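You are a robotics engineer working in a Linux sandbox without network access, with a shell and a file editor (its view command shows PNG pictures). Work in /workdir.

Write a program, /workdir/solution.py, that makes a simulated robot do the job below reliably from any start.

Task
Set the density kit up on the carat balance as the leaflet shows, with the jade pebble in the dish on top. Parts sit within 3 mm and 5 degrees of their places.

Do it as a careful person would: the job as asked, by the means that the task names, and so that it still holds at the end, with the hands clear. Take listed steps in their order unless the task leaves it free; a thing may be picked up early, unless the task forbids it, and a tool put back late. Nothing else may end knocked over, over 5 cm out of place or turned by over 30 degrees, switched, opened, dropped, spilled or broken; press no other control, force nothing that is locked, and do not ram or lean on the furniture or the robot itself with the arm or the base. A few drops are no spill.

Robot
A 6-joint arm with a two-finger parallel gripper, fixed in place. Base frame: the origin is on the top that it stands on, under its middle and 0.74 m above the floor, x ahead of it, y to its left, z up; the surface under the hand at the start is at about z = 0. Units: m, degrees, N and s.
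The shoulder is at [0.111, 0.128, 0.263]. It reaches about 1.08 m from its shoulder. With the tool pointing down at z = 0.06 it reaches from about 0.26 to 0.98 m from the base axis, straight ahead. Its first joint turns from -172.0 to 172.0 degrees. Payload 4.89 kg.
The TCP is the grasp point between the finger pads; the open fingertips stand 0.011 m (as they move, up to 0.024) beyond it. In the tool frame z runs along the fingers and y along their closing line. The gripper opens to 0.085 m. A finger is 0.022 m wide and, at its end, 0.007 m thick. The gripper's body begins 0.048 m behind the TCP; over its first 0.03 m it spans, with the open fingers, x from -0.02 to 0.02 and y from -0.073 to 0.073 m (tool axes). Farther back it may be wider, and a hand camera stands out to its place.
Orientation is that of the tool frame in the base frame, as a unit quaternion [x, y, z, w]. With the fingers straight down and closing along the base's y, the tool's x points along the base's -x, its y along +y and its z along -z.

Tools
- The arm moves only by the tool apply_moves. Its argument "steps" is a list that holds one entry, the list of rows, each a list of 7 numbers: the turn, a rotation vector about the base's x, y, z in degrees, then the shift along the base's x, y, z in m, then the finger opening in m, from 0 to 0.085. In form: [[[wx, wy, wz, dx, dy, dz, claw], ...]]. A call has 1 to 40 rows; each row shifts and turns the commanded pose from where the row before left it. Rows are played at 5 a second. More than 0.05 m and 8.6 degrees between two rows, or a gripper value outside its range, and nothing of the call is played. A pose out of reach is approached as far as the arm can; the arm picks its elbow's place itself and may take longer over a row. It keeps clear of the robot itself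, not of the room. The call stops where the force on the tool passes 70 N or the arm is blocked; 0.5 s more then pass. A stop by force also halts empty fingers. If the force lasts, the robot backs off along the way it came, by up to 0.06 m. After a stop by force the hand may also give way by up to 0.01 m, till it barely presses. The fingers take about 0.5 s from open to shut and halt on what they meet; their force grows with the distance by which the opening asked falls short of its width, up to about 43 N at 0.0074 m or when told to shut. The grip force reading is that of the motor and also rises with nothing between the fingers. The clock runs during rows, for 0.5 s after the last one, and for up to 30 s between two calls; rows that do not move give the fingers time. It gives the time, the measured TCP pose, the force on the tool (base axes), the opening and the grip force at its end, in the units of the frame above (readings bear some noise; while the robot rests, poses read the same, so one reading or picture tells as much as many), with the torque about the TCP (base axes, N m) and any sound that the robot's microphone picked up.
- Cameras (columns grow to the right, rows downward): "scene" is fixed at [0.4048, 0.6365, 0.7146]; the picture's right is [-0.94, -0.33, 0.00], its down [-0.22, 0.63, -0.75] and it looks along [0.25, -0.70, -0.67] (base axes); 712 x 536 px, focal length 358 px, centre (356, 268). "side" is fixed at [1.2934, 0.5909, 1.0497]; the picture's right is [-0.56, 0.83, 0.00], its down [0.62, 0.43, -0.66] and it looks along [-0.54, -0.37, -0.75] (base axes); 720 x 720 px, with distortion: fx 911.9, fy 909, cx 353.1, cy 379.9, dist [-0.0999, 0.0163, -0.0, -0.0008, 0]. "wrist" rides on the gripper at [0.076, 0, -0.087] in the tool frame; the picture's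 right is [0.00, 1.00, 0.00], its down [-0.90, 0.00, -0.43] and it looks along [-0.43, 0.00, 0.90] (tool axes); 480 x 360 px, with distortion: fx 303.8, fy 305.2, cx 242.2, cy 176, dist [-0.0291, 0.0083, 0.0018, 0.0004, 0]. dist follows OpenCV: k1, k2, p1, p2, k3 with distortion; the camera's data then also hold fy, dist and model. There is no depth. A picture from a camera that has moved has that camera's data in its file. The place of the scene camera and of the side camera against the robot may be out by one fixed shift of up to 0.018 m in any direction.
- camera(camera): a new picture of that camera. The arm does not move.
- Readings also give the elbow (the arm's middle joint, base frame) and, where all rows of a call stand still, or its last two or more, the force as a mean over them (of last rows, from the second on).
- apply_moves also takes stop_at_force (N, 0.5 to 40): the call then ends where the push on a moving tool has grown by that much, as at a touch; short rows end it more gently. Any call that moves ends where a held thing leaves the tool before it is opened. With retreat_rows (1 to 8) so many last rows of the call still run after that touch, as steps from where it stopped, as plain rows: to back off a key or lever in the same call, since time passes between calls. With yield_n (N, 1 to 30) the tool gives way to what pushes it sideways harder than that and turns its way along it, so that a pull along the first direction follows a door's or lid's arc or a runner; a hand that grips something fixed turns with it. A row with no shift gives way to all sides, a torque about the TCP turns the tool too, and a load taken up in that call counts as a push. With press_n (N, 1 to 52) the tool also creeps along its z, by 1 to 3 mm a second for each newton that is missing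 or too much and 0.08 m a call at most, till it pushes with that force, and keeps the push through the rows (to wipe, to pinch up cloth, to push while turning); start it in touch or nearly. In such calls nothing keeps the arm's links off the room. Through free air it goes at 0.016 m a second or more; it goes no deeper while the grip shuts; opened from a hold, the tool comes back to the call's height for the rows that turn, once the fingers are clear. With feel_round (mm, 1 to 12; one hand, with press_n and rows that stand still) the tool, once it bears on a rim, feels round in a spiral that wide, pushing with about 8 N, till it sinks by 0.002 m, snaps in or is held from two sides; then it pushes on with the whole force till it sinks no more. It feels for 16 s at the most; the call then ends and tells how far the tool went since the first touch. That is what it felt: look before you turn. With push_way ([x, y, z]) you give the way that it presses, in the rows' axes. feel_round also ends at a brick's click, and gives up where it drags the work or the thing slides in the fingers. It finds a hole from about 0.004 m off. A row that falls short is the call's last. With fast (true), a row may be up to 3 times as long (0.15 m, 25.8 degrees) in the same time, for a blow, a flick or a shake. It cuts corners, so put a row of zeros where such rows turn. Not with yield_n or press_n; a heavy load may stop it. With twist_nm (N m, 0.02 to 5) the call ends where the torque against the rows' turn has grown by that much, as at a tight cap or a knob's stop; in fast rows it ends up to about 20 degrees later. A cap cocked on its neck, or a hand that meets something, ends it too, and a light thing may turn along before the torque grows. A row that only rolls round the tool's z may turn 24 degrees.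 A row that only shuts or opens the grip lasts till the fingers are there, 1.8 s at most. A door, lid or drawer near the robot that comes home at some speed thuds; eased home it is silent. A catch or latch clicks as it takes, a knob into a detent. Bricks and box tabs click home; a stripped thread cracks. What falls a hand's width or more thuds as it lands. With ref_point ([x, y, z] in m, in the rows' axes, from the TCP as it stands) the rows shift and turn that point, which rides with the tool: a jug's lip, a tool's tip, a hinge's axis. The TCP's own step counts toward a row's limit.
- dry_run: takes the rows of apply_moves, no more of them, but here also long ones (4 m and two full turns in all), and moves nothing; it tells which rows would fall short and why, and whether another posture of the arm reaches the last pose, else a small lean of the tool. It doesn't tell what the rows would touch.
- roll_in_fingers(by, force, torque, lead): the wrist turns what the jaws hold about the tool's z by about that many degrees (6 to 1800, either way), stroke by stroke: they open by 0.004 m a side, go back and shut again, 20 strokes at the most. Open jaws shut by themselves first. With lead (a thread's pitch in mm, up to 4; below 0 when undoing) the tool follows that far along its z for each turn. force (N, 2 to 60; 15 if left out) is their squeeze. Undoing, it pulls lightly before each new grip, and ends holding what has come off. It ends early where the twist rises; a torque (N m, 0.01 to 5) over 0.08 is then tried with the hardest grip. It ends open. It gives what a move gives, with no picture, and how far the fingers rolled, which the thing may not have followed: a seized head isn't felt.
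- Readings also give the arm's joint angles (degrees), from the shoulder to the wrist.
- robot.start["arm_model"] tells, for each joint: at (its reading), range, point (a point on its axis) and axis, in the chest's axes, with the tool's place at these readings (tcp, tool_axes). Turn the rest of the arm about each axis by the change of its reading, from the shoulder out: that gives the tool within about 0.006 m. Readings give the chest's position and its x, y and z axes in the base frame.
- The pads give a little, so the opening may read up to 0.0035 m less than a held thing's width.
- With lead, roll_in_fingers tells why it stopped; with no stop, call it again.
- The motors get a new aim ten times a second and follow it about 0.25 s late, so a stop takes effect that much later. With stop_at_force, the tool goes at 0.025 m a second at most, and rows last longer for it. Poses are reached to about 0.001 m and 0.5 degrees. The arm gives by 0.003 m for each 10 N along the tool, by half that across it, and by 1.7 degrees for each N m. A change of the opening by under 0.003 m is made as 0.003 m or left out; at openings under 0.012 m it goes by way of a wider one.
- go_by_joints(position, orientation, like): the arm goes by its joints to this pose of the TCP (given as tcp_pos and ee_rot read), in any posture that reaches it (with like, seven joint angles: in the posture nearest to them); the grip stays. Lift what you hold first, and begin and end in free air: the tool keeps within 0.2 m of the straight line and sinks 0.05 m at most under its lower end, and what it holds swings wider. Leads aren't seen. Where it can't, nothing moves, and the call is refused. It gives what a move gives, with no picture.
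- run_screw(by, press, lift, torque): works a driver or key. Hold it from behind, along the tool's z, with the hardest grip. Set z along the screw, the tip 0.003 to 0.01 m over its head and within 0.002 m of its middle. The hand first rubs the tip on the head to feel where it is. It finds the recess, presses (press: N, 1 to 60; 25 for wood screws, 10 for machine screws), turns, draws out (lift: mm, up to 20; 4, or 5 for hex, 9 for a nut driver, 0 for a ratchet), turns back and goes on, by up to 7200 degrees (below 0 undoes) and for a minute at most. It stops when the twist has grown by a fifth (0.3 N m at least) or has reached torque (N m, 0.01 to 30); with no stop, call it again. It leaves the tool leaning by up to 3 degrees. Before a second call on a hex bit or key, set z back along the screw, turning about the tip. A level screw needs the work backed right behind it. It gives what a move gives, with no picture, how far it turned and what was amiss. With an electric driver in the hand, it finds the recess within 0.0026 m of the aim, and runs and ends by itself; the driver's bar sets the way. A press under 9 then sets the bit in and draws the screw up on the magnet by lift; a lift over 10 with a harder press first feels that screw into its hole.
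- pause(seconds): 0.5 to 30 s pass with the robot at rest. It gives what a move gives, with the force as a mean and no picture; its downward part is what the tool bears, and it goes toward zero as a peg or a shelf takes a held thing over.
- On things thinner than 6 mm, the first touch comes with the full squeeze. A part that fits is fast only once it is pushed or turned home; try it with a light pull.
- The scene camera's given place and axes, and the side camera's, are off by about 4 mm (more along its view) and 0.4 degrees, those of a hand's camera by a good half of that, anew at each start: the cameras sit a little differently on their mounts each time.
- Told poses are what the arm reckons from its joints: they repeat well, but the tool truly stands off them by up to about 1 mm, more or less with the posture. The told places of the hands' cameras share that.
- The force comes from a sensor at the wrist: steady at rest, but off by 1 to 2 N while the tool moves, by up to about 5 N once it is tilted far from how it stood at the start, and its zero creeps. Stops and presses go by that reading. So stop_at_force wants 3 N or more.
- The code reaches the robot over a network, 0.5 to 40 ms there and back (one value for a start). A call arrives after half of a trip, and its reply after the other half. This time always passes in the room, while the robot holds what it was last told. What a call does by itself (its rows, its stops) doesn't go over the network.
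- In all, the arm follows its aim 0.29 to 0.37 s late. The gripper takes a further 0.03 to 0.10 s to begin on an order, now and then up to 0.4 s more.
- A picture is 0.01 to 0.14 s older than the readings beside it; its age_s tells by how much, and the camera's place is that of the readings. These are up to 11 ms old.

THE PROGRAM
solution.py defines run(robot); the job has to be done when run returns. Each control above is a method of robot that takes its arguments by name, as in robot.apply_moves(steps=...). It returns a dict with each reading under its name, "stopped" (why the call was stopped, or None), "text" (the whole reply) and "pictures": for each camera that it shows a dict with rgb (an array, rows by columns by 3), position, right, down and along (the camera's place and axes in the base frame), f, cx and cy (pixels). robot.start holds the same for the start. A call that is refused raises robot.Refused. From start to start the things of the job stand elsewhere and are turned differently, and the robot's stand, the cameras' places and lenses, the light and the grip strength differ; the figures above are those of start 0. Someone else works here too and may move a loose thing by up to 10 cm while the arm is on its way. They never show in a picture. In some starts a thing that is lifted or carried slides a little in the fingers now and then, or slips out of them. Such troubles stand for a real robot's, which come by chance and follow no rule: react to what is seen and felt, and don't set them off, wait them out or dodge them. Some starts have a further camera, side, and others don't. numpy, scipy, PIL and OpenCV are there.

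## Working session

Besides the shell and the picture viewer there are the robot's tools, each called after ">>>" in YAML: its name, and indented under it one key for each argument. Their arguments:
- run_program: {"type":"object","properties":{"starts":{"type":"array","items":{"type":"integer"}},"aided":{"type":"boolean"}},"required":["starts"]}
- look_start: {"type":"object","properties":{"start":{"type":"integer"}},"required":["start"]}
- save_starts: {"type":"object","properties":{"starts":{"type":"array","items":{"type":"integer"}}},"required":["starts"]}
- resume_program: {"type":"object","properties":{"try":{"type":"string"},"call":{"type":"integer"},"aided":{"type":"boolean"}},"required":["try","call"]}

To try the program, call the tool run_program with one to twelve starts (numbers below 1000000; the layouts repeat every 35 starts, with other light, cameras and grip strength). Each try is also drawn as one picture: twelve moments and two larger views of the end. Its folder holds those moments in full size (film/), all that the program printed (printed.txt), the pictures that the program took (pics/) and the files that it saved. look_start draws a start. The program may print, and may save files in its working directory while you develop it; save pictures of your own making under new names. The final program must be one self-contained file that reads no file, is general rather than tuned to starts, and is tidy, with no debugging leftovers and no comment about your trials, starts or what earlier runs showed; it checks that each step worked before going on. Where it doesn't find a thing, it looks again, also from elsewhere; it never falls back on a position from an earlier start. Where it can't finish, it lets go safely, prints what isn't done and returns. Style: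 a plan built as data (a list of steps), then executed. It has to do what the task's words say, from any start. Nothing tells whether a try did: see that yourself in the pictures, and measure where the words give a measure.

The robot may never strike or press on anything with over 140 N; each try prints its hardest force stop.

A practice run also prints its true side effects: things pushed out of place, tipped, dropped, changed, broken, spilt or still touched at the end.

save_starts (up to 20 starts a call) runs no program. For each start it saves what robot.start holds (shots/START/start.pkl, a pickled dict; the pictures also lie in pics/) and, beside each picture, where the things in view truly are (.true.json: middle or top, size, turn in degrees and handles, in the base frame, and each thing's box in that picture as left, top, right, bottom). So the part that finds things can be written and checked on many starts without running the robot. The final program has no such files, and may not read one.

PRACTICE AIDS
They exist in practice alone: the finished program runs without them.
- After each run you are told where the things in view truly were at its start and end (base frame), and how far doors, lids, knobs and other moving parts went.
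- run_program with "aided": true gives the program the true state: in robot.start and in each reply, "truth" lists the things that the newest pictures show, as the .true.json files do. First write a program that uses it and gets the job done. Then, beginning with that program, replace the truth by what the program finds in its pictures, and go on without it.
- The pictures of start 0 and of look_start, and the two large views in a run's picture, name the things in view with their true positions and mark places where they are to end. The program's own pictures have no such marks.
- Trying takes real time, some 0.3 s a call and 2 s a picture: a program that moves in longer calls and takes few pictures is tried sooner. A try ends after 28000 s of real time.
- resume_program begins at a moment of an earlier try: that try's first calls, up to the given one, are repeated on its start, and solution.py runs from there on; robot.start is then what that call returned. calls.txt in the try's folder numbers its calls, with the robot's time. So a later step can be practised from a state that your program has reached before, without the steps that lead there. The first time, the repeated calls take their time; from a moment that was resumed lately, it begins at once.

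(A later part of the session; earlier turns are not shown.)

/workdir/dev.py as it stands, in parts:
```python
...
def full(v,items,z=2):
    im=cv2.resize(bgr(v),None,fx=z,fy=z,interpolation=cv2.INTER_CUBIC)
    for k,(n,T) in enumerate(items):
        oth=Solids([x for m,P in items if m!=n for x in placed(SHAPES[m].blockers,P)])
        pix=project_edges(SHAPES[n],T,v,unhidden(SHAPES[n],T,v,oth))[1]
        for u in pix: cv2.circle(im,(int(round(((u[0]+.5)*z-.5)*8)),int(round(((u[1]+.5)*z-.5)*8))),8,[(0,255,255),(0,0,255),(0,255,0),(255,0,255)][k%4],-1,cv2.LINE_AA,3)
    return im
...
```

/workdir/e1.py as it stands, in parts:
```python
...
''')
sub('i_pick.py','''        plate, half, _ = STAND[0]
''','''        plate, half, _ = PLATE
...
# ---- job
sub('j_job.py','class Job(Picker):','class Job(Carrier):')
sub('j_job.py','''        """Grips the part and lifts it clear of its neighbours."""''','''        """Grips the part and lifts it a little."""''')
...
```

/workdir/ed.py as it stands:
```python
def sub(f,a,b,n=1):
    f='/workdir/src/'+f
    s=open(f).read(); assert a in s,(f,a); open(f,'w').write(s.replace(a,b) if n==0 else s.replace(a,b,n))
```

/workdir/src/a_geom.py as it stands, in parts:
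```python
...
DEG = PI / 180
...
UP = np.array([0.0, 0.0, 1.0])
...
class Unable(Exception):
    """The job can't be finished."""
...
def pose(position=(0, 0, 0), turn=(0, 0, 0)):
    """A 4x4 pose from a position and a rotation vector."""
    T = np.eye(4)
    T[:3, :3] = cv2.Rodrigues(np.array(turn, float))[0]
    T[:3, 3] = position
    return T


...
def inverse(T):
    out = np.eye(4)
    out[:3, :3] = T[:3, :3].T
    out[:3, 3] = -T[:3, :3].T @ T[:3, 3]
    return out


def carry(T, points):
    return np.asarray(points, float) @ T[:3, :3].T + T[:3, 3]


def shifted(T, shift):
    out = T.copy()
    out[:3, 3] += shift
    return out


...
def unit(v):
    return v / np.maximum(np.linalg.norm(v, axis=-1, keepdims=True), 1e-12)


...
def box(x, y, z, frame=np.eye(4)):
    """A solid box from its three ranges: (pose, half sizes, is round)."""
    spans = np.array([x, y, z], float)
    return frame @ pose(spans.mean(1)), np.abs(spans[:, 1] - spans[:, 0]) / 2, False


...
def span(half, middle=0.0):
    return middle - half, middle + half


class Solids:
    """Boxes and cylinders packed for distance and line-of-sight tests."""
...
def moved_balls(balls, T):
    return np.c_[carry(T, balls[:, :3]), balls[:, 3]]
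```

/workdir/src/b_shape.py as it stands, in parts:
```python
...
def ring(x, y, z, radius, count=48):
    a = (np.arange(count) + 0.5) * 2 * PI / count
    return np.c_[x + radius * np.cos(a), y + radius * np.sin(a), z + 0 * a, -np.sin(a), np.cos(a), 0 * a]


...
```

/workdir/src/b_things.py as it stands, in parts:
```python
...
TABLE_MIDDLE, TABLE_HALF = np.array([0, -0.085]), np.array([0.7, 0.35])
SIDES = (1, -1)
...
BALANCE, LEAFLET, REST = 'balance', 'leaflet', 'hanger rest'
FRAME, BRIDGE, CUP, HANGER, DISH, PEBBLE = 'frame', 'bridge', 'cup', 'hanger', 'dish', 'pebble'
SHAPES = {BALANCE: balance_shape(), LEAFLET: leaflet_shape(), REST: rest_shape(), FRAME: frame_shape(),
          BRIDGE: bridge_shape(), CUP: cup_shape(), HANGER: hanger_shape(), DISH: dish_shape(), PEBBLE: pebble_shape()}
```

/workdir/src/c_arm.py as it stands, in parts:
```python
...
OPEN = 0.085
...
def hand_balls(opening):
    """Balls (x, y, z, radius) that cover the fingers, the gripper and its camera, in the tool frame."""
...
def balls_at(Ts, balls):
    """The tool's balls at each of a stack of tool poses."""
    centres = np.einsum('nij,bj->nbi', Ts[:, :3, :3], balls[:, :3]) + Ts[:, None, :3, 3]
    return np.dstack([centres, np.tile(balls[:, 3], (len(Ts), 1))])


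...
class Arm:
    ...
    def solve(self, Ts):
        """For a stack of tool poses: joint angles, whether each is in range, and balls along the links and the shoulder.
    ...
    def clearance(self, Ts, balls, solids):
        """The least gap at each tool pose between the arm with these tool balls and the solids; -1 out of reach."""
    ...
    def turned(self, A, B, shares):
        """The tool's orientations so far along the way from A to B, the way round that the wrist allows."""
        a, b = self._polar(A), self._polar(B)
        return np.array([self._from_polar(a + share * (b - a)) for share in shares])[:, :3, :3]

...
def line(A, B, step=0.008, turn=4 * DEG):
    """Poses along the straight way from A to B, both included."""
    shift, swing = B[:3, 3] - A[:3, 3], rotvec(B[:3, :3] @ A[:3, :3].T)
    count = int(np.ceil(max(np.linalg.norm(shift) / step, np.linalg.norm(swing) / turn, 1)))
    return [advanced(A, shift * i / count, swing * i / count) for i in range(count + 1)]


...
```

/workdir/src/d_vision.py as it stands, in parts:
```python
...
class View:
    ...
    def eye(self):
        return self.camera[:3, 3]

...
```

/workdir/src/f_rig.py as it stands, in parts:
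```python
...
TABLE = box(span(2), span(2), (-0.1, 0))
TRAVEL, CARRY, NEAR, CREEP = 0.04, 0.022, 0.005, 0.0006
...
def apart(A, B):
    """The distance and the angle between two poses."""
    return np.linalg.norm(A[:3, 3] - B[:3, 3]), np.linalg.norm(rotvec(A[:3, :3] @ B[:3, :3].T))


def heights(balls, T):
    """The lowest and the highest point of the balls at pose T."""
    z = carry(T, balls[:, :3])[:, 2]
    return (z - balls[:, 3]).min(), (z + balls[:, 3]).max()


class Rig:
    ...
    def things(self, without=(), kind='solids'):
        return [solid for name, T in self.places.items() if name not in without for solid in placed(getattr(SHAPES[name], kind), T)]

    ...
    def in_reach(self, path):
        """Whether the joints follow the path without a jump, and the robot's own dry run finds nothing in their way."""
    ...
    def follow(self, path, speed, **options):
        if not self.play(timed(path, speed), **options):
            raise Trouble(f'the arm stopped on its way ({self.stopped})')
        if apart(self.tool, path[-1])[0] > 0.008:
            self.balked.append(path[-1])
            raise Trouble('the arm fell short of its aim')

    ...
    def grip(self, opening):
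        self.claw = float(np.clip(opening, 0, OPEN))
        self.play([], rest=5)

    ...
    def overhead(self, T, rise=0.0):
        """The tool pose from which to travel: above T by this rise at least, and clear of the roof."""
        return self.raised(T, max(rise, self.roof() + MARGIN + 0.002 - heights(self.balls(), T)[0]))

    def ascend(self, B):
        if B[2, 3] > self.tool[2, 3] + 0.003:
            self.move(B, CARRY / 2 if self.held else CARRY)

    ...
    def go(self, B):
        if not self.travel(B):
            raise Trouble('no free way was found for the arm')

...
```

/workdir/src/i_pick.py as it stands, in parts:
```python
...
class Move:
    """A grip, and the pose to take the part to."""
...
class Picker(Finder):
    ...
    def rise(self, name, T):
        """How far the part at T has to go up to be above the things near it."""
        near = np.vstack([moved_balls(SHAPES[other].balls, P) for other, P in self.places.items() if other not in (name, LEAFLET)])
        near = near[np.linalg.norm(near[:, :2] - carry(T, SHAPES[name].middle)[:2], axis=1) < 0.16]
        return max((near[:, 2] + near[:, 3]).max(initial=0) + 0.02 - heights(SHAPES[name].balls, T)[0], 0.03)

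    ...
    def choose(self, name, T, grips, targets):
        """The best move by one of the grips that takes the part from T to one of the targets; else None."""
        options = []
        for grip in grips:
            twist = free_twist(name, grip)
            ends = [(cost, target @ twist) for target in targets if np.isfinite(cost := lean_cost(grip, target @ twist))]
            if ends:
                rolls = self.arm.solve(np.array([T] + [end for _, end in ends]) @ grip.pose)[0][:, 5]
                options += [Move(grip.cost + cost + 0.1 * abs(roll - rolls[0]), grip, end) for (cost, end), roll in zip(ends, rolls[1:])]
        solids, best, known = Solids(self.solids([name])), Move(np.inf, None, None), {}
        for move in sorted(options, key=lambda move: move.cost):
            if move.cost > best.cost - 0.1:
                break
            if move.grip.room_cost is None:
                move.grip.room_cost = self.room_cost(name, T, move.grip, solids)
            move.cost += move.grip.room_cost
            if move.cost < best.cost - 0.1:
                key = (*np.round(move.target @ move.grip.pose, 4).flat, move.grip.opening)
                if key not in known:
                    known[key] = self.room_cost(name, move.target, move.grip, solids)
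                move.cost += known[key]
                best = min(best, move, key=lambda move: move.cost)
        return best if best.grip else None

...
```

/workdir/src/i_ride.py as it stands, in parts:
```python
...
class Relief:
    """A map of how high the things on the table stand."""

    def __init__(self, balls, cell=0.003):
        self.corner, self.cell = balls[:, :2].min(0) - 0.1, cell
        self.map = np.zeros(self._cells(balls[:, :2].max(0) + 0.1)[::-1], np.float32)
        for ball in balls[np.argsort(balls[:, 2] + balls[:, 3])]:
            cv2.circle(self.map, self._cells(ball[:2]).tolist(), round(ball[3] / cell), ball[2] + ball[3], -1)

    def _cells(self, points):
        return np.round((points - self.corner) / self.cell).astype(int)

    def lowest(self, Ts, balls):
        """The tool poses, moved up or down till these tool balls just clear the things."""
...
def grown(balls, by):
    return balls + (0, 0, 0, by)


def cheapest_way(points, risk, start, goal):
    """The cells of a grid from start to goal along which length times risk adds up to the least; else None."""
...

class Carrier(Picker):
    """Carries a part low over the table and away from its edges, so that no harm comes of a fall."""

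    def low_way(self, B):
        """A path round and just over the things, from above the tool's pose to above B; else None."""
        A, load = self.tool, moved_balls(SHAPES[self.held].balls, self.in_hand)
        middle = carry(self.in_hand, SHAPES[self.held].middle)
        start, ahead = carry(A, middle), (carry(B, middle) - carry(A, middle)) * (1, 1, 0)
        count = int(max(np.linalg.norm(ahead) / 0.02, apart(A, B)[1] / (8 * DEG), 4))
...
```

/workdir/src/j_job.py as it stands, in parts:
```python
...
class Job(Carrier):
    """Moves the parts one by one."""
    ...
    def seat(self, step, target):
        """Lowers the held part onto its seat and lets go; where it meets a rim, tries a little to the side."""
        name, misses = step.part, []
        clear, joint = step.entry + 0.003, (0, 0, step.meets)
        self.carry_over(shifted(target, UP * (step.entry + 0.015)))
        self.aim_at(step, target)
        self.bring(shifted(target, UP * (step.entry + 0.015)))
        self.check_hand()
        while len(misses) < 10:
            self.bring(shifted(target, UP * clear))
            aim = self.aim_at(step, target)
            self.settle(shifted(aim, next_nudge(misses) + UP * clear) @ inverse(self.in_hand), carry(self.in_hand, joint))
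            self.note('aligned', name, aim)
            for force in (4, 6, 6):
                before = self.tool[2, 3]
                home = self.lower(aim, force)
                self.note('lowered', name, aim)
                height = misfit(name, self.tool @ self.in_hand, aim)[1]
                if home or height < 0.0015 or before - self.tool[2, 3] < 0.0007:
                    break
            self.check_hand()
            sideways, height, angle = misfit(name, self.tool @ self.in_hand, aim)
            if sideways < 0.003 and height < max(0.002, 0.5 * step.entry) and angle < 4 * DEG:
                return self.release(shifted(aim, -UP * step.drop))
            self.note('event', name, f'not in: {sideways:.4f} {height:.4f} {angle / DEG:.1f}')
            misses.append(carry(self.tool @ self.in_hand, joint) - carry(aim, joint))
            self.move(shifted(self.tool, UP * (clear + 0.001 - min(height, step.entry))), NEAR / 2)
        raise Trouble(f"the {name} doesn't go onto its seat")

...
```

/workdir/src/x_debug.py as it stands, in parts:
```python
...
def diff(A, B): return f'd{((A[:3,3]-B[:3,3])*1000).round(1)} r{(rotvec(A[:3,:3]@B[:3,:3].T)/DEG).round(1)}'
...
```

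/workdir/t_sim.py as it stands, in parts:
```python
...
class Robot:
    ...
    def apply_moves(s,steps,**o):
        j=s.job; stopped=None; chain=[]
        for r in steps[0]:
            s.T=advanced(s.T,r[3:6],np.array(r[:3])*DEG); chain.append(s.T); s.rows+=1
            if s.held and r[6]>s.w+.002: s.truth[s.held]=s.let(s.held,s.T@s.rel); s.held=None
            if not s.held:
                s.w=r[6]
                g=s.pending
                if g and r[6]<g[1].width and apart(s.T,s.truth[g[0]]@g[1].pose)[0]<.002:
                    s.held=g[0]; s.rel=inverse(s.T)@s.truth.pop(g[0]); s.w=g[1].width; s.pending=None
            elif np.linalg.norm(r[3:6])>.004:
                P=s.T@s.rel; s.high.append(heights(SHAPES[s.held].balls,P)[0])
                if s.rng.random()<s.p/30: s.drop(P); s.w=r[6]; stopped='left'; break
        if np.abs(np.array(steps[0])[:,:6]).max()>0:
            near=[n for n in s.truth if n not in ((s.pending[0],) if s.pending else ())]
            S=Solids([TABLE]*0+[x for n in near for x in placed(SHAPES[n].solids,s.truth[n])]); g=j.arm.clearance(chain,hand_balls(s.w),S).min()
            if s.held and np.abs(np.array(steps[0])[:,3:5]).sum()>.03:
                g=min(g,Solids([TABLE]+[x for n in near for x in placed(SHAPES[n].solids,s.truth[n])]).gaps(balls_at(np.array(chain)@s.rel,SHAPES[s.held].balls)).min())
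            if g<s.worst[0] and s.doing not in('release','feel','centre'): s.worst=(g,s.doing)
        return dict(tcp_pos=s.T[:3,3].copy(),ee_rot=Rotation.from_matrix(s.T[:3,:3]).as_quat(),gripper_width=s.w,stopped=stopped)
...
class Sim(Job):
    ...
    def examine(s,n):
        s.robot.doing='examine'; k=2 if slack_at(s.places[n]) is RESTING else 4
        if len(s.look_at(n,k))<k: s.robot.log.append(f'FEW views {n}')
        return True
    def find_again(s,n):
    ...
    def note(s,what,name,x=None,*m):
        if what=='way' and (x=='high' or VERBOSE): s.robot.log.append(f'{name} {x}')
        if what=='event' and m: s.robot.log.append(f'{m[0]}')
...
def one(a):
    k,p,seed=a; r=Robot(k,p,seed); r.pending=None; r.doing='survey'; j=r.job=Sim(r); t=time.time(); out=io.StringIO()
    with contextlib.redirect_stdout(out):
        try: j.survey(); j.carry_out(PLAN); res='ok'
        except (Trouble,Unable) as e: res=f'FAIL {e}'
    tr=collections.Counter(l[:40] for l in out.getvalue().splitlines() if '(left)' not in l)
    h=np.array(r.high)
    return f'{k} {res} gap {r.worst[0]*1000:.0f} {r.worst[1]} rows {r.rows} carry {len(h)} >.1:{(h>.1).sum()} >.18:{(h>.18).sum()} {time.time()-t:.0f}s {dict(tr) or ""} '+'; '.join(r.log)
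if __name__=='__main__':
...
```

```bash
cd /workdir && cat > e2.py <<'E'
from ed import sub
s=open('/workdir/src/i_ride.py').read()
a=s.index('class Carrier(Picker):')
open('/workdir/src/i_ride.py','w').write(s[:a]+'''def over_hills(path, slope=1.5):
    """The path raised where needed, so that it climbs and sinks by this slope at most, and a little early."""
    along = np.cumsum([0] + [np.linalg.norm((B - A)[:2, 3]) + 0.08 * apart(A, B)[1] for A, B in zip(path, path[1:])])
    out = path.copy()
    out[:, 2, 3] = (path[:, 2, 3] - slope * np.maximum(np.abs(along - along[:, None]) - 0.008, 0)).max(1)
    return out


class Carrier(Picker):
    """Carries a part low over the table and away from its edges, so that no harm comes of a fall."""

    def gate(self, B, relief, balls):
        """The lowest pose over the relief from which a short straight move leads to B."""
        offsets = np.vstack([(0, 0, 0), ring(0, 0, 0, 0.025, 12)[:, :3], ring(0, 0, 0, 0.04, 12)[:, :3]])
        gates = relief.lowest(np.array([shifted(B, offset) for offset in offsets]), balls)
        gates[:, 2, 3] = np.maximum(gates[:, 2, 3], B[2, 3])
        solids = Solids(self.solids())
        for index in np.argsort(gates[:, 2, 3] + np.linalg.norm(offsets, axis=1)):
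            if index == 0 or self.arm.clearance(line(gates[index], B), self.balls(), solids).min() > 0.005:
                return gates[index]

    def lanes(self, A, B):
        """A grid round the way from A to B: its size, the cells of A and B, and a function that gives the cells' tool poses."""
        middle = carry(self.in_hand, SHAPES[self.held].middle)
        start, ahead = carry(A, middle), (carry(B, middle) - carry(A, middle)) * (1, 1, 0)
        count = int(max(np.linalg.norm(ahead) / 0.02, apart(A, B)[1] / (8 * DEG), 4))
        turns = self.arm.turned(A, B, np.linspace(0, 1, 201))

        def poses(cells):
            share, aside = (cells[:, :1] - 4) / count, (cells[:, 1:] - 10) * 0.02
            Ts = np.tile(np.eye(4), (len(cells), 1, 1))
            Ts[:, :3, :3] = turns[np.round(np.interp(share[:, 0], (0.05, 0.8), (0, 200))).astype(int)]
            Ts[:, :3, 3] = start + share * ahead + aside * np.cross(UP, unit(ahead)) - Ts[:, :3, :3] @ middle
            return Ts

        return (count + 9, 21), (4, 10), (4 + count, 10), poses

    def low_way(self, B):
        """A path round and just over the things, from above the tool's pose to near B; else None."""
        load = moved_balls(SHAPES[self.held].balls, self.in_hand)
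        balls = np.vstack([grown(hand_balls(np.clip(self.width, 0, OPEN)), 0.01), grown(load, 0.014)])
        relief = Relief(np.vstack([grown(moved_balls(SHAPES[name].balls, T), 0 if name in (BALANCE, *self.seated) else 0.01)
                                   for name, T in self.places.items()]))
        end = self.gate(B, relief, grown(balls, 0.004))
        size, first, last, poses = self.lanes(self.tool, end)
        Ts = relief.lowest(poses(np.indices(size).reshape(2, -1).T), grown(balls, 0.004))
        loads = balls_at(Ts, load)[..., :3]
        inside = (TABLE_HALF - np.abs(carry(inverse(self.bench), loads.mean(1))[:, :2] - TABLE_MIDDLE)).min(1)
        risk = (0.03 + loads[..., 2].min(1)) * (1 + 3 * np.exp(-inside / 0.08))
        back = [box(span(2), (-1, -0.23), (0, 0.1), self.bench)] + self.room
        risk[self.arm.clearance(Ts, balls[::3], Solids(back + self.things(set(self.places) - {LEAFLET}))) < 0] = np.inf
        cells = cheapest_way(loads.mean(1).reshape(*size, 3), risk.reshape(size), first, last)
        if cells is None:
            self.note('way', 'nocells', 'high')
            return None
        cells = np.repeat(np.array([first, *cells, last], float), 4, axis=0)
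        path = relief.lowest(poses(ndimage.gaussian_filter1d(cells, 2.5, 0, mode='nearest', truncate=2.8)), balls)
        path[[0, -1], 2, 3] = np.maximum(path[[0, -1], 2, 3], (self.tool[2, 3], end[2, 3]))
        path = over_hills(path)
        path = np.array([*path, *line(path[-1], end)[1:]])
        clear = self.arm.clearance(path, self.balls(), Solids([TABLE] + back + self.things())).min() > 0.005
        return path if clear and self.in_reach(line(self.tool, path[0]) + list(path)) else None

    def carry_over(self, place):
        """Takes the held part to where a straight move leads to this pose: the low way, or else over everything."""
        name, B = self.held, place @ inverse(self.in_hand)
        all_known = not self.lost and len(self.places) == len(SHAPES) - 1
        path = self.low_way(B) if all_known else None
        self.note('way', name, 'high' if path is None else f'low {[round(heights(self.balls(), T)[0] * 1000) for T in path[::-8][::-1]]}')
        if path is None:
            self.ascend(self.overhead(self.tool, self.rise(name, self.tool @ self.in_hand)))
            self.go(self.overhead(B, self.rise(name, place)))
        else:
            self.ascend(path[0])
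            self.follow([self.tool, *path], CARRY)
''')
E
python e2.py; V=1 OMP_NUM_THREADS=1 timeout 500 python t_sim.py 0 0 0 25;  OMP_NUM_THREADS=1 timeout 500 python t_sim.py 0 0
```

```text
0 ok gap 2 put pebble rows 1629 carry 161 >.1:76 >.18:24 8s  frame low [16, 59, 76, 93, 93, 95, 97]; bridge low [15, 40, 120, 196, 202, 202, 202, 167]; cup low [16, 14, 14, 14, 14, 60, 76, 107, 112, 112, 116]; hanger low [15, 14, 26, 46, 46, 62, 100, 177, 177, 181]; dish low [24, 76, 144, 209, 224, 231, 233]; pebble low [81, 30, 14, 14, 14, 58, 136, 215, 242, 246]
25 ok gap 2 put pebble rows 1570 carry 155 >.1:83 >.18:30 8s  frame low [15, 14, 14, 76, 76, 93, 93, 95, 97]; bridge low [15, 14, 84, 157, 201, 201, 203, 205]; cup low [15, 47, 72, 76, 106, 112, 112, 116]; hanger low [45, 45, 45, 76, 100, 177, 177, 181]; dish low [34, 83, 147, 208, 224, 230, 232]; pebble low [15, 14, 14, 14, 14, 45, 115, 189, 242, 243, 246]
0 ok gap 2 put pebble rows 1629 carry 161 >.1:76 >.18:24 8s  
1 ok gap 2 put pebble rows 1485 carry 154 >.1:85 >.18:32 7s  
2 ok gap 2 put pebble rows 1656 carry 182 >.1:100 >.18:38 7s  bridge high
3 ok gap 2 put pebble rows 1641 carry 167 >.1:83 >.18:31 8s  
4 ok gap 2 put pebble rows 1648 carry 163 >.1:77 >.18:25 8s  
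5 ok gap 2 put pebble rows 1653 carry 165 >.1:80 >.18:28 8s  
6 ok gap 2 put pebble rows 1658 carry 164 >.1:79 >.18:26 8s  
7 ok gap 2 put pebble rows 1647 carry 153 >.1:66 >.18:21 8s  
8 ok gap 2 put pebble rows 1554 carry 179 >.1:83 >.18:29 7s  
9 ok gap 2 put pebble rows 1655 carry 141 >.1:70 >.18:27 8s  
10 ok gap 2 put pebble rows 1673 carry 166 >.1:71 >.18:23 8s  
11 ok gap 2 put pebble rows 1504 carry 160 >.1:83 >.18:29 8s  
12 ok gap 2 put pebble rows 1694 carry 174 >.1:80 >.18:26 8s  
13 ok gap 2 put pebble rows 2172 carry 235 >.1:93 >.18:28 19s  regrasp 94; regrasp 0
14 ok gap 2 put pebble rows 1928 carry 232 >.1:120 >.18:40 10s  regrasp 0; nocells high; hanger high
15 ok gap 2 put pebble rows 1659 carry 147 >.1:67 >.18:27 8s  
16 ok gap 2 put pebble rows 1633 carry 140 >.1:68 >.18:28 8s  
17 ok gap 2 put pebble rows 1708 carry 171 >.1:83 >.18:26 8s  
18 ok gap 2 put pebble rows 1519 carry 165 >.1:79 >.18:25 8s  
19 ok gap 2 put pebble rows 1628 carry 163 >.1:83 >.18:28 8s  
20 ok gap 2 put pebble rows 1610 carry 149 >.1:66 >.18:25 8s  
21 ok gap 2 put pebble rows 1665 carry 174 >.1:83 >.18:29 8s  
22 ok gap 2 put pebble rows 1637 carry 155 >.1:76 >.18:24 8s  
23 ok gap 2 put pebble rows 1523 carry 173 >.1:96 >.18:38 9s  dish high
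24 ok gap 2 put pebble rows 1664 carry 168 >.1:79 >.18:25 8s  
25 ok gap 2 put pebble rows 1570 carry 155 >.1:83 >.18:30 8s  
26 ok gap 2 put pebble rows 1607 carry 165 >.1:83 >.18:31 8s  
27 ok gap 2 put pebble rows 1639 carry 175 >.1:88 >.18:32 8s  
28 ok gap 2 put pebble rows 1534 carry 178 >.1:82 >.18:29 8s  
29 ok gap 2 put pebble rows 1637 carry 168 >.1:86 >.18:31 8s  
30 ok gap 2 put pebble rows 1723 carry 167 >.1:56 >.18:18 9s  
31 ok gap 2 put pebble rows 1942 carry 187 >.1:92 >.18:28 9s {'no free way was found for the arm; tryin': 1} cup high
32 ok gap 2 put pebble rows 1590 carry 139 >.1:48 >.18:17 9s  
33 ok gap 2 put pebble rows 1549 carry 153 >.1:77 >.18:25 9s  
34 ok gap 2 put pebble rows 1580 carry 160 >.1:78 >.18:26 7s  
```

```bash
cd /workdir && cat > t_g.py <<'E'
import t_sim
from t_sim import *
def gate(self,B,relief,balls):
    if self.held==BRIDGE:
        offsets = np.vstack([(0, 0, 0), ring(0, 0, 0, 0.025, 12)[:, :3], ring(0, 0, 0, 0.04, 12)[:, :3]])
        G = relief.lowest(np.array([shifted(B, offset) for offset in offsets]), balls); S=Solids(self.solids())
        print(self.in_hand.round(3), self.arm.clearance([B],self.balls(),S),self.arm.clearance([B],hand_balls(self.width),S),file=sys.stderr)
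        for o,g in zip(offsets,G):
            k=np.argmax([relief.lowest(g[None],b[None])[0,2,3] for b in balls[::1]]) if np.linalg.norm(o)>.03 else 0
            print((carry(inverse(self.bench),self.bench[:3,3]+o)*1000).round(),round((g-B)[2,3]*1000),round(self.arm.clearance(line(g,B),self.balls(),S).min()*1000),k,balls[k].round(3),file=sys.stderr)
        raise Unable('x')
    return Carrier.gate(self,B,relief,balls)
Sim.gate=gate
print(one((25,0,0)))
E
OMP_NUM_THREADS=1 python t_g.py
```

```text
25 FAIL x gap 14 carry frame rows 445 carry 18 >.1:0 >.18:0 5s  [[-0.     1.     0.    -0.035]
 [ 1.     0.     0.    -0.   ]
 [-0.     0.    -1.     0.035]
 [ 0.     0.     0.     1.   ]] [0.01228204] [0.01228204]
[0. 0. 0.] 122 12 0 [-0.008  0.032  0.017  0.018]
[-6. 24. -0.] 122 12 0 [-0.008  0.032  0.017  0.018]
[-18.  18.   0.] 122 8 0 [-0.008  0.032  0.017  0.018]
[-24.   6.   0.] 122 3 0 [-0.008  0.032  0.017  0.018]
[-24.  -6.   0.] 126 3 0 [-0.008  0.032  0.017  0.018]
[-18. -18.   0.] 126 3 0 [-0.008  0.032  0.017  0.018]
[ -6. -24.   0.] 126 3 0 [-0.008  0.032  0.017  0.018]
[  6. -24.   0.] 126 3 0 [-0.008  0.032  0.017  0.018]
[ 18. -18.  -0.] 126 3 0 [-0.008  0.032  0.017  0.018]
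[24. -6. -0.] 126 3 0 [-0.008  0.032  0.017  0.018]
[24.  6. -0.] 122 3 0 [-0.008  0.032  0.017  0.018]
[18. 18. -0.] 122 8 0 [-0.008  0.032  0.017  0.018]
[ 6. 24. -0.] 122 12 0 [-0.008  0.032  0.017  0.018]
[-10.  39.  -0.] 144 12 239 [-0.082 -0.026  0.032  0.021]
[-28.  28.   0.] 144 3 239 [-0.082 -0.026  0.032  0.021]
[-39.  10.   0.] 122 -7 105 [-0.065 -0.025  0.008  0.022]
[-39. -10.   0.] 122 -7 107 [-0.05  -0.025  0.008  0.022]
[-28. -28.   0.] 144 -1 207 [ 0.012 -0.026  0.032  0.021]
[-10. -39.   0.] 144 0 207 [ 0.012 -0.026  0.032  0.021]
[ 10. -39.   0.] 144 0 235 [0.012 0.026 0.032 0.021]
[ 28. -28.  -0.] 144 -1 227 [0.012 0.011 0.032 0.021]
[ 39. -10.  -0.] 122 -7 148 [-0.035 -0.004  0.008  0.022]
[39. 10. -0.] 122 -7 145 [-0.058 -0.004  0.008  0.022]
[28. 28. -0.] 144 3 259 [-0.082  0.011  0.032  0.021]
[10. 39. -0.] 144 12 267 [-0.082  0.026  0.032  0.021]
```

```bash
cd /workdir && python - <<'E'
from ed import sub
sub('i_ride.py','cell=0.003','cell=0.002')
sub('i_ride.py','self.map = np.zeros(self._cells(balls[:, :2].max(0) + 0.1)[::-1], np.float32)','self.map = np.full(self._cells(balls[:, :2].max(0) + 0.1)[::-1], 0.005, np.float32)')
sub('i_ride.py','balls = np.vstack([grown(hand_balls(np.clip(self.width, 0, OPEN)), 0.01), grown(load, 0.014)])','balls = grown(self.balls(), 0.011)')
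sub('i_ride.py','*self.seated) else 0.01)','*self.seated) else 0.013)')
sub('i_ride.py','grown(balls, 0.004)','grown(balls, 0.003)',0)
E
sed -i "s/def carry_over(s,p): .*/def carry_over(s,p): s.robot.doing='carry '+s.held; Job.carry_over(s,p); s.robot.doing='put '+s.held\n    def low_way(s,B):\n        t=time.process_time(); p=Job.low_way(s,B); s.robot.t=max(getattr(s.robot,'t',0),time.process_time()-t); return p/; s/{time.time()-t:.0f}s/{getattr(r,\"t\",0):.1f}s/" t_sim.py; V=1 OMP_NUM_THREADS=1 timeout 500 python t_sim.py 0 0 0 25 2 14 23 31
```

```text
0 ok gap 2 put pebble rows 1617 carry 159 >.1:71 >.18:19 0.4s  frame low [16, 56, 73, 90, 90, 92, 95]; bridge low [16, 42, 64, 80, 156, 207, 151, 153]; cup low [16, 16, 16, 16, 16, 57, 73, 104, 109, 109, 114]; hanger low [16, 16, 47, 47, 47, 73, 104, 174, 175, 177]; dish low [16, 28, 97, 168, 210, 228, 230]; pebble low [85, 34, 16, 16, 31, 127, 206, 235, 240, 242]
25 ok gap 2 put pebble rows 1677 carry 126 >.1:48 >.18:16 0.3s  frame low [16, 16, 16, 65, 73, 90, 90, 93, 94]; bridge low [16, 16, 64, 73, 73, 87, 91, 93]; cup low [16, 44, 64, 73, 96, 109, 109, 113]; hanger low [45, 45, 45, 73, 73, 169, 174, 177]; dish low [28, 77, 142, 206, 221, 228, 230]; pebble low [16, 16, 16, 16, 16, 39, 109, 181, 239, 239, 242]
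2 ok gap 2 put pebble rows 1640 carry 178 >.1:97 >.18:35 0.4s  frame low [18, 42, 72, 78, 89, 91, 94]; bridge high; cup low [16, 16, 16, 16, 39, 72, 82, 108, 111, 113]; hanger low [41, 41, 16, 16, 72, 80, 173, 174, 176]; dish low [16, 30, 56, 68, 141, 211, 227, 229]; pebble low [16, 16, 16, 16, 57, 131, 205, 236, 240, 241]
14 ok gap 2 put pebble rows 1905 carry 223 >.1:108 >.18:33 0.4s  frame low [55, 55, 55, 73, 82, 90, 92, 95]; bridge low [16, 86, 166, 199, 199, 193, 153]; cup low [16, 16, 16, 16, 16, 16, 16, 16, 26, 73, 73, 104, 109, 109, 114]; regrasp 0; nocells high; hanger high; hanger low [16, 16, 28, 73, 95, 170, 174, 177]; dish low [16, 16, 16, 25, 101, 176, 214, 228, 230]; pebble low [16, 16, 16, 16, 33, 110, 188, 237, 239, 242]
23 ok gap 2 put pebble rows 1512 carry 169 >.1:84 >.18:27 0.4s  frame low [16, 30, 72, 80, 89, 91, 94]; bridge low [16, 41, 72, 72, 72, 89, 159, 166]; cup low [16, 16, 16, 16, 16, 16, 16, 26, 73, 73, 103, 109, 111, 113]; hanger low [16, 16, 16, 57, 103, 173, 174, 177]; dish high; pebble low [16, 16, 16, 60, 125, 191, 238, 239, 241]
31 ok gap 2 put pebble rows 1938 carry 184 >.1:81 >.18:23 0.4s {'no free way was found for the arm; tryin': 1} frame low [16, 16, 46, 71, 81, 88, 90, 93]; bridge low [16, 16, 16, 16, 60, 128, 197, 197, 193, 165]; cup high; cup low [135, 93, 25, 17, 19]; cup low [16, 16, 16, 51, 71, 71, 102, 107, 110, 112]; hanger low [16, 16, 16, 16, 63, 105, 172, 173, 175]; dish low [16, 16, 16, 16, 16, 66, 140, 208, 219, 227, 228]; pebble low [16, 16, 16, 18, 104, 175, 218, 237, 240]
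```

```bash
cd /workdir && cat > t_g.py <<'E'
import t_sim
from t_sim import *
def P(*a): print(*a,file=sys.stderr)
def gate(self,B,relief,balls):
    G=Carrier.gate(self,B,relief,balls)
    if self.held==BRIDGE:
        P('tool in bench',(inverse(self.bench)@B)[:3].round(2).tolist(),'gate',((inverse(self.bench)@G-inverse(self.bench)@B)[:3,3]*1000).round())
        k=np.argmax([relief.lowest(G[None],b[None])[0,2,3] for b in balls]); P(k,balls[k].round(3))
    return G
Sim.gate=gate
_oh=over_hills
def oh(p):
    oh.p=_oh(p); return oh.p
t_sim.Carrier.low_way.__globals__['over_hills']=oh
def low_way(s,B):
    oh.p=None; p=Job.low_way(s,B)
    if p is None and oh.p is not None:
        q,f,_,_=s.arm.solve(oh.p); g=s.arm.clearance(oh.p,s.balls(),Solids([TABLE]+s.solids())); k=np.argmin(g)
        P(s.held,'FAILED',k,len(g),g[k].round(4),(q[k]/DEG).round(),(g<.005).sum(),np.abs(np.diff(q[:,[0,5]],axis=0)).max()/DEG, (q[[0,-1]]/DEG).round().tolist())
    elif p is None: P(s.held,'no cells',(s.arm.solve(np.array([s.tool,B]))[0]/DEG).round().tolist(),carry(inverse(s.bench),[s.tool[:3,3],B[:3,3]]).round(2).tolist())
    return p
Sim.low_way=low_way
for k in sys.argv[1:]: P(one((int(k),0,0)))
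E
OMP_NUM_THREADS=1 python t_g.py 0 2 14 23 31
```

```text
tool in bench [[-0.0, 1.0, -0.0, -0.0], [1.0, -0.0, -0.0, 0.04], [-0.0, 0.0, -1.0, 0.12]] gate [-0.  0. 69.]
77 [-0.008 -0.053 -0.03   0.022]
0 ok gap 2 put pebble rows 1617 carry 159 >.1:71 >.18:19 0.0s  
tool in bench [[-0.0, -1.0, -0.0, 0.0], [-1.0, 0.0, -0.0, -0.04], [0.0, -0.0, -1.0, 0.12]] gate [ 0. -0. 83.]
77 [-0.008 -0.053 -0.03   0.022]
bridge FAILED 20 92 0.0048 [-24.  51.  77. 128.  90. -43.] 2 2.0337325280405474 [[-23.0, 60.0, 59.0, 118.0, 90.0, -26.0], [-30.0, 0.0, 123.0, 123.0, 90.0, -120.0]]
2 ok gap 2 put pebble rows 1640 carry 178 >.1:97 >.18:35 0.0s  bridge high
tool in bench [[-0.0, -1.0, 0.0, 0.0], [-1.0, 0.0, 0.0, -0.04], [-0.0, 0.0, -1.0, 0.12]] gate [ 0. -0. 69.]
77 [-0.008 -0.053 -0.03   0.022]
hanger no cells [[-67.0, 24.0, 135.0, 117.0, 75.0, 15.0], [-15.0, 23.0, 143.0, 148.0, 137.0, 113.0]] [[-0.22, -0.12, 0.04], [-0.2, -0.1, 0.09]]
14 ok gap 2 put pebble rows 1905 carry 223 >.1:108 >.18:33 0.0s  regrasp 0; nocells high; hanger high
tool in bench [[0.0, 1.0, 0.0, -0.0], [1.0, -0.0, -0.0, 0.03], [-0.0, 0.0, -1.0, 0.12]] gate [-0. -0. 83.]
30 [-0.008  0.053 -0.03   0.022]
dish FAILED 39 84 -0.0073 [ 66.  48.  91. 153.  88.  -9.] 10 0.4227023265971876 [[71.0, 69.0, 46.0, 130.0, 89.0, -4.0], [67.0, 7.0, 117.0, 139.0, 88.0, -8.0]]
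23 ok gap 2 put pebble rows 1512 carry 169 >.1:84 >.18:27 0.0s  dish high
tool in bench [[0.0, -1.0, 0.0, -0.0], [-1.0, -0.0, 0.0, -0.04], [-0.0, 0.0, -1.0, 0.12]] gate [-0. -0. 83.]
30 [-0.008  0.053 -0.03   0.022]
cup FAILED 34 64 -1.0 [-101.   29.   92.  122.   90.  142.] 4 0.4993067094317909 [[-105.0, 53.0, 68.0, 120.0, 90.0, 143.0], [-96.0, 18.0, 111.0, 129.0, 90.0, 144.0]]
31 ok gap 2 put pebble rows 1938 carry 184 >.1:81 >.18:23 0.0s {'no free way was found for the arm; tryin': 1} cup high
```

```bash
cd /workdir && cat > e3.py <<'E'
from ed import sub
s=open('/workdir/src/i_ride.py').read()
a=s.index('        cells = cheapest_way(loads'); b=s.index('    def carry_over')
s=s[:a]+'''        solids = Solids([TABLE] + back + self.things())
        for _ in range(6):
            cells = cheapest_way(loads.mean(1).reshape(*size, 3), risk, first, last)
            if cells is None:
                break
            cells = np.repeat(np.array([first, *cells, last], float), 4, axis=0)
            cells = ndimage.gaussian_filter1d(cells, 2.5, 0, mode='nearest', truncate=2.8)
            path = relief.lowest(poses(cells), balls)
            path[[0, -1], 2, 3] = np.maximum(path[[0, -1], 2, 3], (self.tool[2, 3], end[2, 3]))
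            path = over_hills(path)
            tight = self.arm.clearance(path, self.balls(), solids) < 0.005
            if not tight.any():
                return [*path, end] if self.in_reach(line(self.tool, path[0]) + [*path, end]) else None
            risk[tuple(np.round(cells[tight]).astype(int).T)] = np.inf
        return None

'''+s[b:]
open('/workdir/src/i_ride.py','w').write(s)
sub('i_ride.py','''        risk[self.arm.clearance(Ts, balls[::3], Solids(back + self.things(set(self.places) - {LEAFLET}))) < 0] = np.inf
''','''        room = self.arm.clearance(Ts, self.balls()[::3], Solids(back + self.things(set(self.places) - {LEAFLET})))
        risk = np.where(room > 0.005, risk + 20 * np.maximum(0.025 - room, 0), np.inf).reshape(size)
''')
sub('i_ride.py','''        offsets = np.vstack([(0, 0, 0), ring(0, 0, 0, 0.025, 12)[:, :3], ring(0, 0, 0, 0.04, 12)[:, :3]])
''','''        offsets = [(0, 0, 0)] + [(0, side * far, 0) for side in SIDES for far in (0.035, 0.07)]
        offsets = np.array(offsets) @ self.places[BALANCE][:3, :3].T * (1, 1, 0)
''')
sub('i_ride.py','np.argsort(gates[:, 2, 3] + np.linalg.norm(offsets, axis=1))','np.argsort(gates[:, 2, 3] + 0.5 * np.linalg.norm(offsets, axis=1))')
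sub('i_ride.py','"""The lowest pose over the relief from which a short straight move leads to B."""','"""The lowest pose over the relief from which a straight move, down or between the frame\'s posts, leads to B."""')
sub('j_job.py','step.entry + 0.015','step.entry + 0.02',0)
E
python e3.py; OMP_NUM_THREADS=1 python t_g.py 0 2 14 23 31;  V=1 OMP_NUM_THREADS=1 timeout 500 python t_sim.py 0 0 | grep -o "^[0-9]* [a-zA-Z]*\|bridge [^;]*\|[a-z]* high" | tr '\n' ' ' | sed 's/ \([0-9]* ok\)/\n\1/g'
```

```text
0 ok bridge low [16, 16, 69, 73, 73, 83, 92, 93]
1 ok bridge low [24, 73, 73, 73, 77, 91, 93]
2 ok bridge low [16, 16, 29, 73, 94, 94, 90, 90, 111, 155, 155, 102, 92]
3 ok bridge low [16, 16, 16, 16, 50, 75, 75, 78, 91, 94]
4 ok bridge low [16, 72, 72, 72, 81, 90, 92]
5 ok bridge low [16, 16, 16, 16, 16, 54, 73, 73, 83, 91, 93]
6 ok bridge low [16, 16, 16, 16, 31, 73, 73, 77, 90, 93]
7 ok bridge low [16, 16, 16, 16, 62, 72, 72, 86, 89, 92]
8 ok bridge low [16, 16, 16, 16, 16, 17, 85, 160, 197, 197, 192, 91]
9 ok bridge low [16, 16, 16, 16, 16, 16, 16, 70, 139, 199, 199, 199, 89]
10 ok bridge low [16, 35, 74, 74, 78, 91, 94]
11 ok bridge low [16, 16, 16, 16, 35, 73, 73, 73, 77, 90, 93]
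12 ok bridge low [16, 16, 16, 97, 179, 199, 199, 94]
13 ok bridge low [16, 16, 16, 16, 16, 49, 72, 72, 76, 89, 92]
14 ok bridge low [16, 16, 16, 73, 80, 113, 113, 90, 93] hanger high
15 ok bridge low [16, 16, 37, 94, 94, 79, 90, 90, 90, 93]
16 ok bridge low [16, 16, 73, 73, 73, 77, 86, 91, 93]
17 ok bridge low [16, 16, 16, 16, 16, 17, 74, 74, 78, 91, 94]
18 ok bridge low [16, 16, 16, 16, 61, 74, 74, 74, 74, 78, 91, 94]
19 ok bridge low [38, 38, 16, 16, 16, 16, 16, 16, 16, 20, 73, 73, 77, 90, 93]
20 ok bridge low [16, 16, 16, 16, 111, 199, 199, 197, 93]
21 ok bridge low [16, 16, 16, 16, 73, 116, 201, 221, 93]
22 ok bridge low [16, 16, 53, 74, 74, 78, 91, 94]
23 ok bridge low [16, 71, 72, 72, 76, 89, 92]
24 ok bridge low [16, 16, 27, 48, 72, 72, 83, 89, 92]
25 ok bridge low [16, 16, 64, 73, 73, 82, 91, 93]
26 ok bridge low [16, 16, 16, 16, 16, 59, 73, 73, 87, 91, 93]
27 ok bridge low [16, 16, 74, 74, 74, 78, 92, 94]
28 ok bridge low [16, 16, 50, 74, 74, 83, 92, 94]
29 ok bridge low [16, 29, 73, 73, 73, 77, 90, 93]
30 ok bridge low [16, 16, 16, 16, 16, 16, 42, 73, 90, 90, 90, 93]
31 ok bridge low [16, 16, 16, 16, 34, 102, 170, 197, 197, 165]
32 ok bridge low [16, 16, 72, 73, 73, 78, 91, 93]
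33 ok bridge low [16, 16, 16, 16, 16, 16, 16, 61, 73, 73, 77, 90, 93]
34 ok bridge low [16, 16, 16, 16, 72, 115, 198, 198, 198, 92] tool in bench [[-0.0, 1.0, -0.0, -0.0], [1.0, -0.0, -0.0, 0.04], [-0.0, 0.0, -1.0, 0.12]] gate [-0. 35.  4.]
255 [-0.082  0.004  0.032  0.017]
0 ok gap 2 put pebble rows 1621 carry 139 >.1:47 >.18:15 0.0s  
tool in bench [[-0.0, -1.0, -0.0, 0.0], [-1.0, 0.0, -0.0, -0.04], [0.0, -0.0, -1.0, 0.12]] gate [  0. -35.   4.]
251 [-0.082 -0.004  0.032  0.017]
2 ok gap 2 put pebble rows 1620 carry 145 >.1:55 >.18:15 0.0s  
tool in bench [[-0.0, -1.0, 0.0, 0.0], [-1.0, 0.0, 0.0, -0.04], [-0.0, 0.0, -1.0, 0.12]] gate [  0. -35.   4.]
223 [-0.082 -0.004  0.032  0.017]
hanger no cells [[-67.0, 24.0, 135.0, 117.0, 75.0, 15.0], [-15.0, 23.0, 143.0, 148.0, 137.0, 113.0]] [[-0.22, -0.12, 0.04], [-0.2, -0.1, 0.09]]
14 ok gap 2 put pebble rows 1908 carry 209 >.1:87 >.18:26 0.0s  regrasp 0; hanger high
tool in bench [[0.0, 1.0, 0.0, -0.0], [1.0, -0.0, -0.0, 0.03], [-0.0, 0.0, -1.0, 0.12]] gate [-0. 35.  4.]
223 [-0.082 -0.004  0.032  0.017]
23 ok gap 2 put pebble rows 1633 carry 139 >.1:46 >.18:16 0.0s  
tool in bench [[0.0, -1.0, 0.0, -0.0], [-1.0, -0.0, 0.0, -0.04], [-0.0, 0.0, -1.0, 0.12]] gate [-0. -0. 78.]
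30 [-0.008  0.053 -0.03   0.022]
31 ok gap 2 put pebble rows 1530 carry 161 >.1:74 >.18:23 0.0s  
```

```bash
cd /workdir && python - <<'E'
from ed import sub
sub('i_pick.py','''                options += [Move(grip.cost + cost + 0.1 * abs(roll - rolls[0]), grip, end) for (cost, end), roll in zip(ends, rolls[1:])]
''','''                for (cost, end), roll in zip(ends, rolls[1:]):
                    from_behind = max(0.0, -self.bench[:3, 1] @ end[:3, :3] @ (grip.pose[:3, 3] - SHAPES[name].middle))
                    options.append(Move(grip.cost + cost + 0.1 * abs(roll - rolls[0]) + 10 * from_behind, grip, end))
''')
E
V=1 OMP_NUM_THREADS=1 timeout 500 python t_sim.py 0 0 8 9 12 20 21 31 34| grep -o "^[0-9]* [a-zA-Z]*\|bridge [^;]*\|[a-z]* high" | tr '\n' ' ' | sed 's/ \([0-9]* ok\)/\n\1/g'; echo; OMP_NUM_THREADS=1 timeout 540 python t_sim.py 0.35 1 > s1.txt; grep -c " ok " s1.txt; grep "FAIL\|{\|FEW\|gap -" s1.txt | cut -c1-420
```

```text
8 ok bridge low [16, 16, 16, 16, 16, 17, 85, 160, 197, 197, 192, 91]
9 ok bridge low [16, 16, 16, 16, 16, 16, 16, 70, 139, 199, 199, 199, 89]
12 ok bridge low [16, 16, 16, 97, 179, 199, 199, 94]
20 ok bridge low [16, 16, 16, 16, 111, 199, 199, 197, 93]
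21 ok bridge low [16, 16, 16, 16, 73, 116, 201, 221, 93]
31 ok bridge low [16, 16, 16, 16, 60, 138, 197, 197, 187, 91]
34 ok bridge low [16, 16, 16, 16, 72, 115, 198, 198, 198, 92] 
29
0 FAIL there is no room to grip the pebble gap 9 after rows 1499 carry 104 >.1:34 >.18:7 0.4s  drop pebble t0 [-0.31 -0.02]
3 FAIL the bridge doesn't get onto its seat gap -9 carry bridge rows 3621 carry 50 >.1:2 >.18:0 0.4s {"the jaws didn't close on the bridge; try": 14} drop bridge t90 [0.13 0.06]; regrasp 35
6 ok gap 2 put pebble rows 2173 carry 188 >.1:58 >.18:16 1.2s {'no free way was found for the arm; tryin': 1} drop bridge t90 [-0.03  0.2 ]; bridge high
7 FAIL the dish doesn't get onto its seat gap 8 after rows 4147 carry 133 >.1:26 >.18:1 0.4s {"the jaws didn't close on the dish; tryin": 14} drop dish t180 [-0.12  0.12]; regrasp 75
13 ok gap -14 carry hanger rows 2194 carry 167 >.1:54 >.18:16 0.5s  regrasp 94; drop hanger t0 [-0.34 -0.11]; drop hanger t0 [ 0.13 -0.06]
14 ok gap -10 carry hanger rows 2554 carry 194 >.1:58 >.18:17 0.4s  drop frame t0 [ 0.15 -0.01]; drop frame t93 [ 0.19 -0.05]; regrasp 0; hanger high; drop hanger t0 [-0.19 -0.09]; drop dish t0 [-0.15  0.03]
16 FAIL the bridge doesn't get onto its seat gap -7 carry bridge rows 3708 carry 56 >.1:0 >.18:0 0.4s {"the jaws didn't close on the bridge; try": 13} drop bridge t0 [0.18 0.08]; drop bridge t90 [0.13 0.09]; regrasp 35
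18 ok gap -11 carry cup rows 1941 carry 141 >.1:50 >.18:16 0.4s  drop cup t0 [ 0.18 -0.1 ]
20 ok gap -4 carry hanger rows 1711 carry 160 >.1:68 >.18:24 0.5s  drop hanger t0 [-0.18  0.08]
21 FAIL the dish doesn't get onto its seat gap -9 carry cup rows 4912 carry 167 >.1:46 >.18:11 0.7s {"the jaws didn't close on the dish; tryin": 14} drop cup t90 [ 0.11 -0.13]; regrasp 0; drop cup t0 [ 0.23 -0.09]; drop dish t180 [0.14 0.02]; regrasp 75
23 ok gap -4 carry cup rows 2927 carry 182 >.1:48 >.18:16 0.4s  drop cup t90 [ 0.13 -0.07]; regrasp 90; regrasp 0; drop cup t90 [0.23 0.  ]; regrasp 0; drop dish t0 [-0.36  0.1 ]
24 ok gap -12 carry cup rows 2132 carry 157 >.1:50 >.18:15 0.4s  drop cup t90 [0.15 0.05]; regrasp 0; drop cup t0 [0.14 0.09]
28 ok gap -23 carry cup rows 2794 carry 187 >.1:57 >.18:15 0.5s  drop cup t90 [ 0.27 -0.11]; regrasp 90; drop cup t90 [ 0.26 -0.07]; regrasp 0; drop cup t0 [0.14 0.06]
30 ok gap -0 carry hanger rows 2301 carry 150 >.1:48 >.18:17 0.4s  drop frame t0 [ 0.19 -0.03]; drop hanger t0 [-0.27 -0.13]; drop hanger t0 [-0.16 -0.13]
31 ok gap -2 carry hanger rows 2249 carry 160 >.1:62 >.18:23 0.4s  drop hanger t62 [-0.2   0.22]; drop hanger t62 [-0.14  0.09]
32 FAIL the bridge doesn't get onto its seat gap -8 carry bridge rows 3679 carry 32 >.1:0 >.18:0 0.4s {"the jaws didn't close on the bridge; try": 14} drop bridge t90 [ 0.21 -0.04]; regrasp 35
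34 ok gap -9 carry cup rows 2742 carry 197 >.1:71 >.18:27 0.4s  drop cup t90 [0.17 0.03]; regrasp 90; regrasp 0; drop cup t0 [0.2  0.06]
```

```bash
cd /workdir && python - <<'E'
s=open('t_sim.py').read()
s=s.replace("if np.abs(np.array(steps[0])[:,:6]).max()>0:","if np.abs(np.array(steps[0])[:,:6]).max()>0 and not stopped:")
s=s.replace("s.robot.log.append(f'FEW views {n}')\n        return True","s.robot.log.append(f'FEW views {n}')\n        s.places[n]=s.robot.truth[n]; return True")
open('t_sim.py','w').write(s)
E
(for s in 1 2 3; do OMP_NUM_THREADS=1 timeout 900 python t_sim.py 0.4 $s > s$s.txt; done) ; grep -c " ok " s[123].txt; grep "FAIL\|{\|FEW\|gap -" s[123].txt | cut -c1-380
```

```text
Still running in the background as job /tmp/bash_jobs.1000/057985143842 (pid 9062).
```

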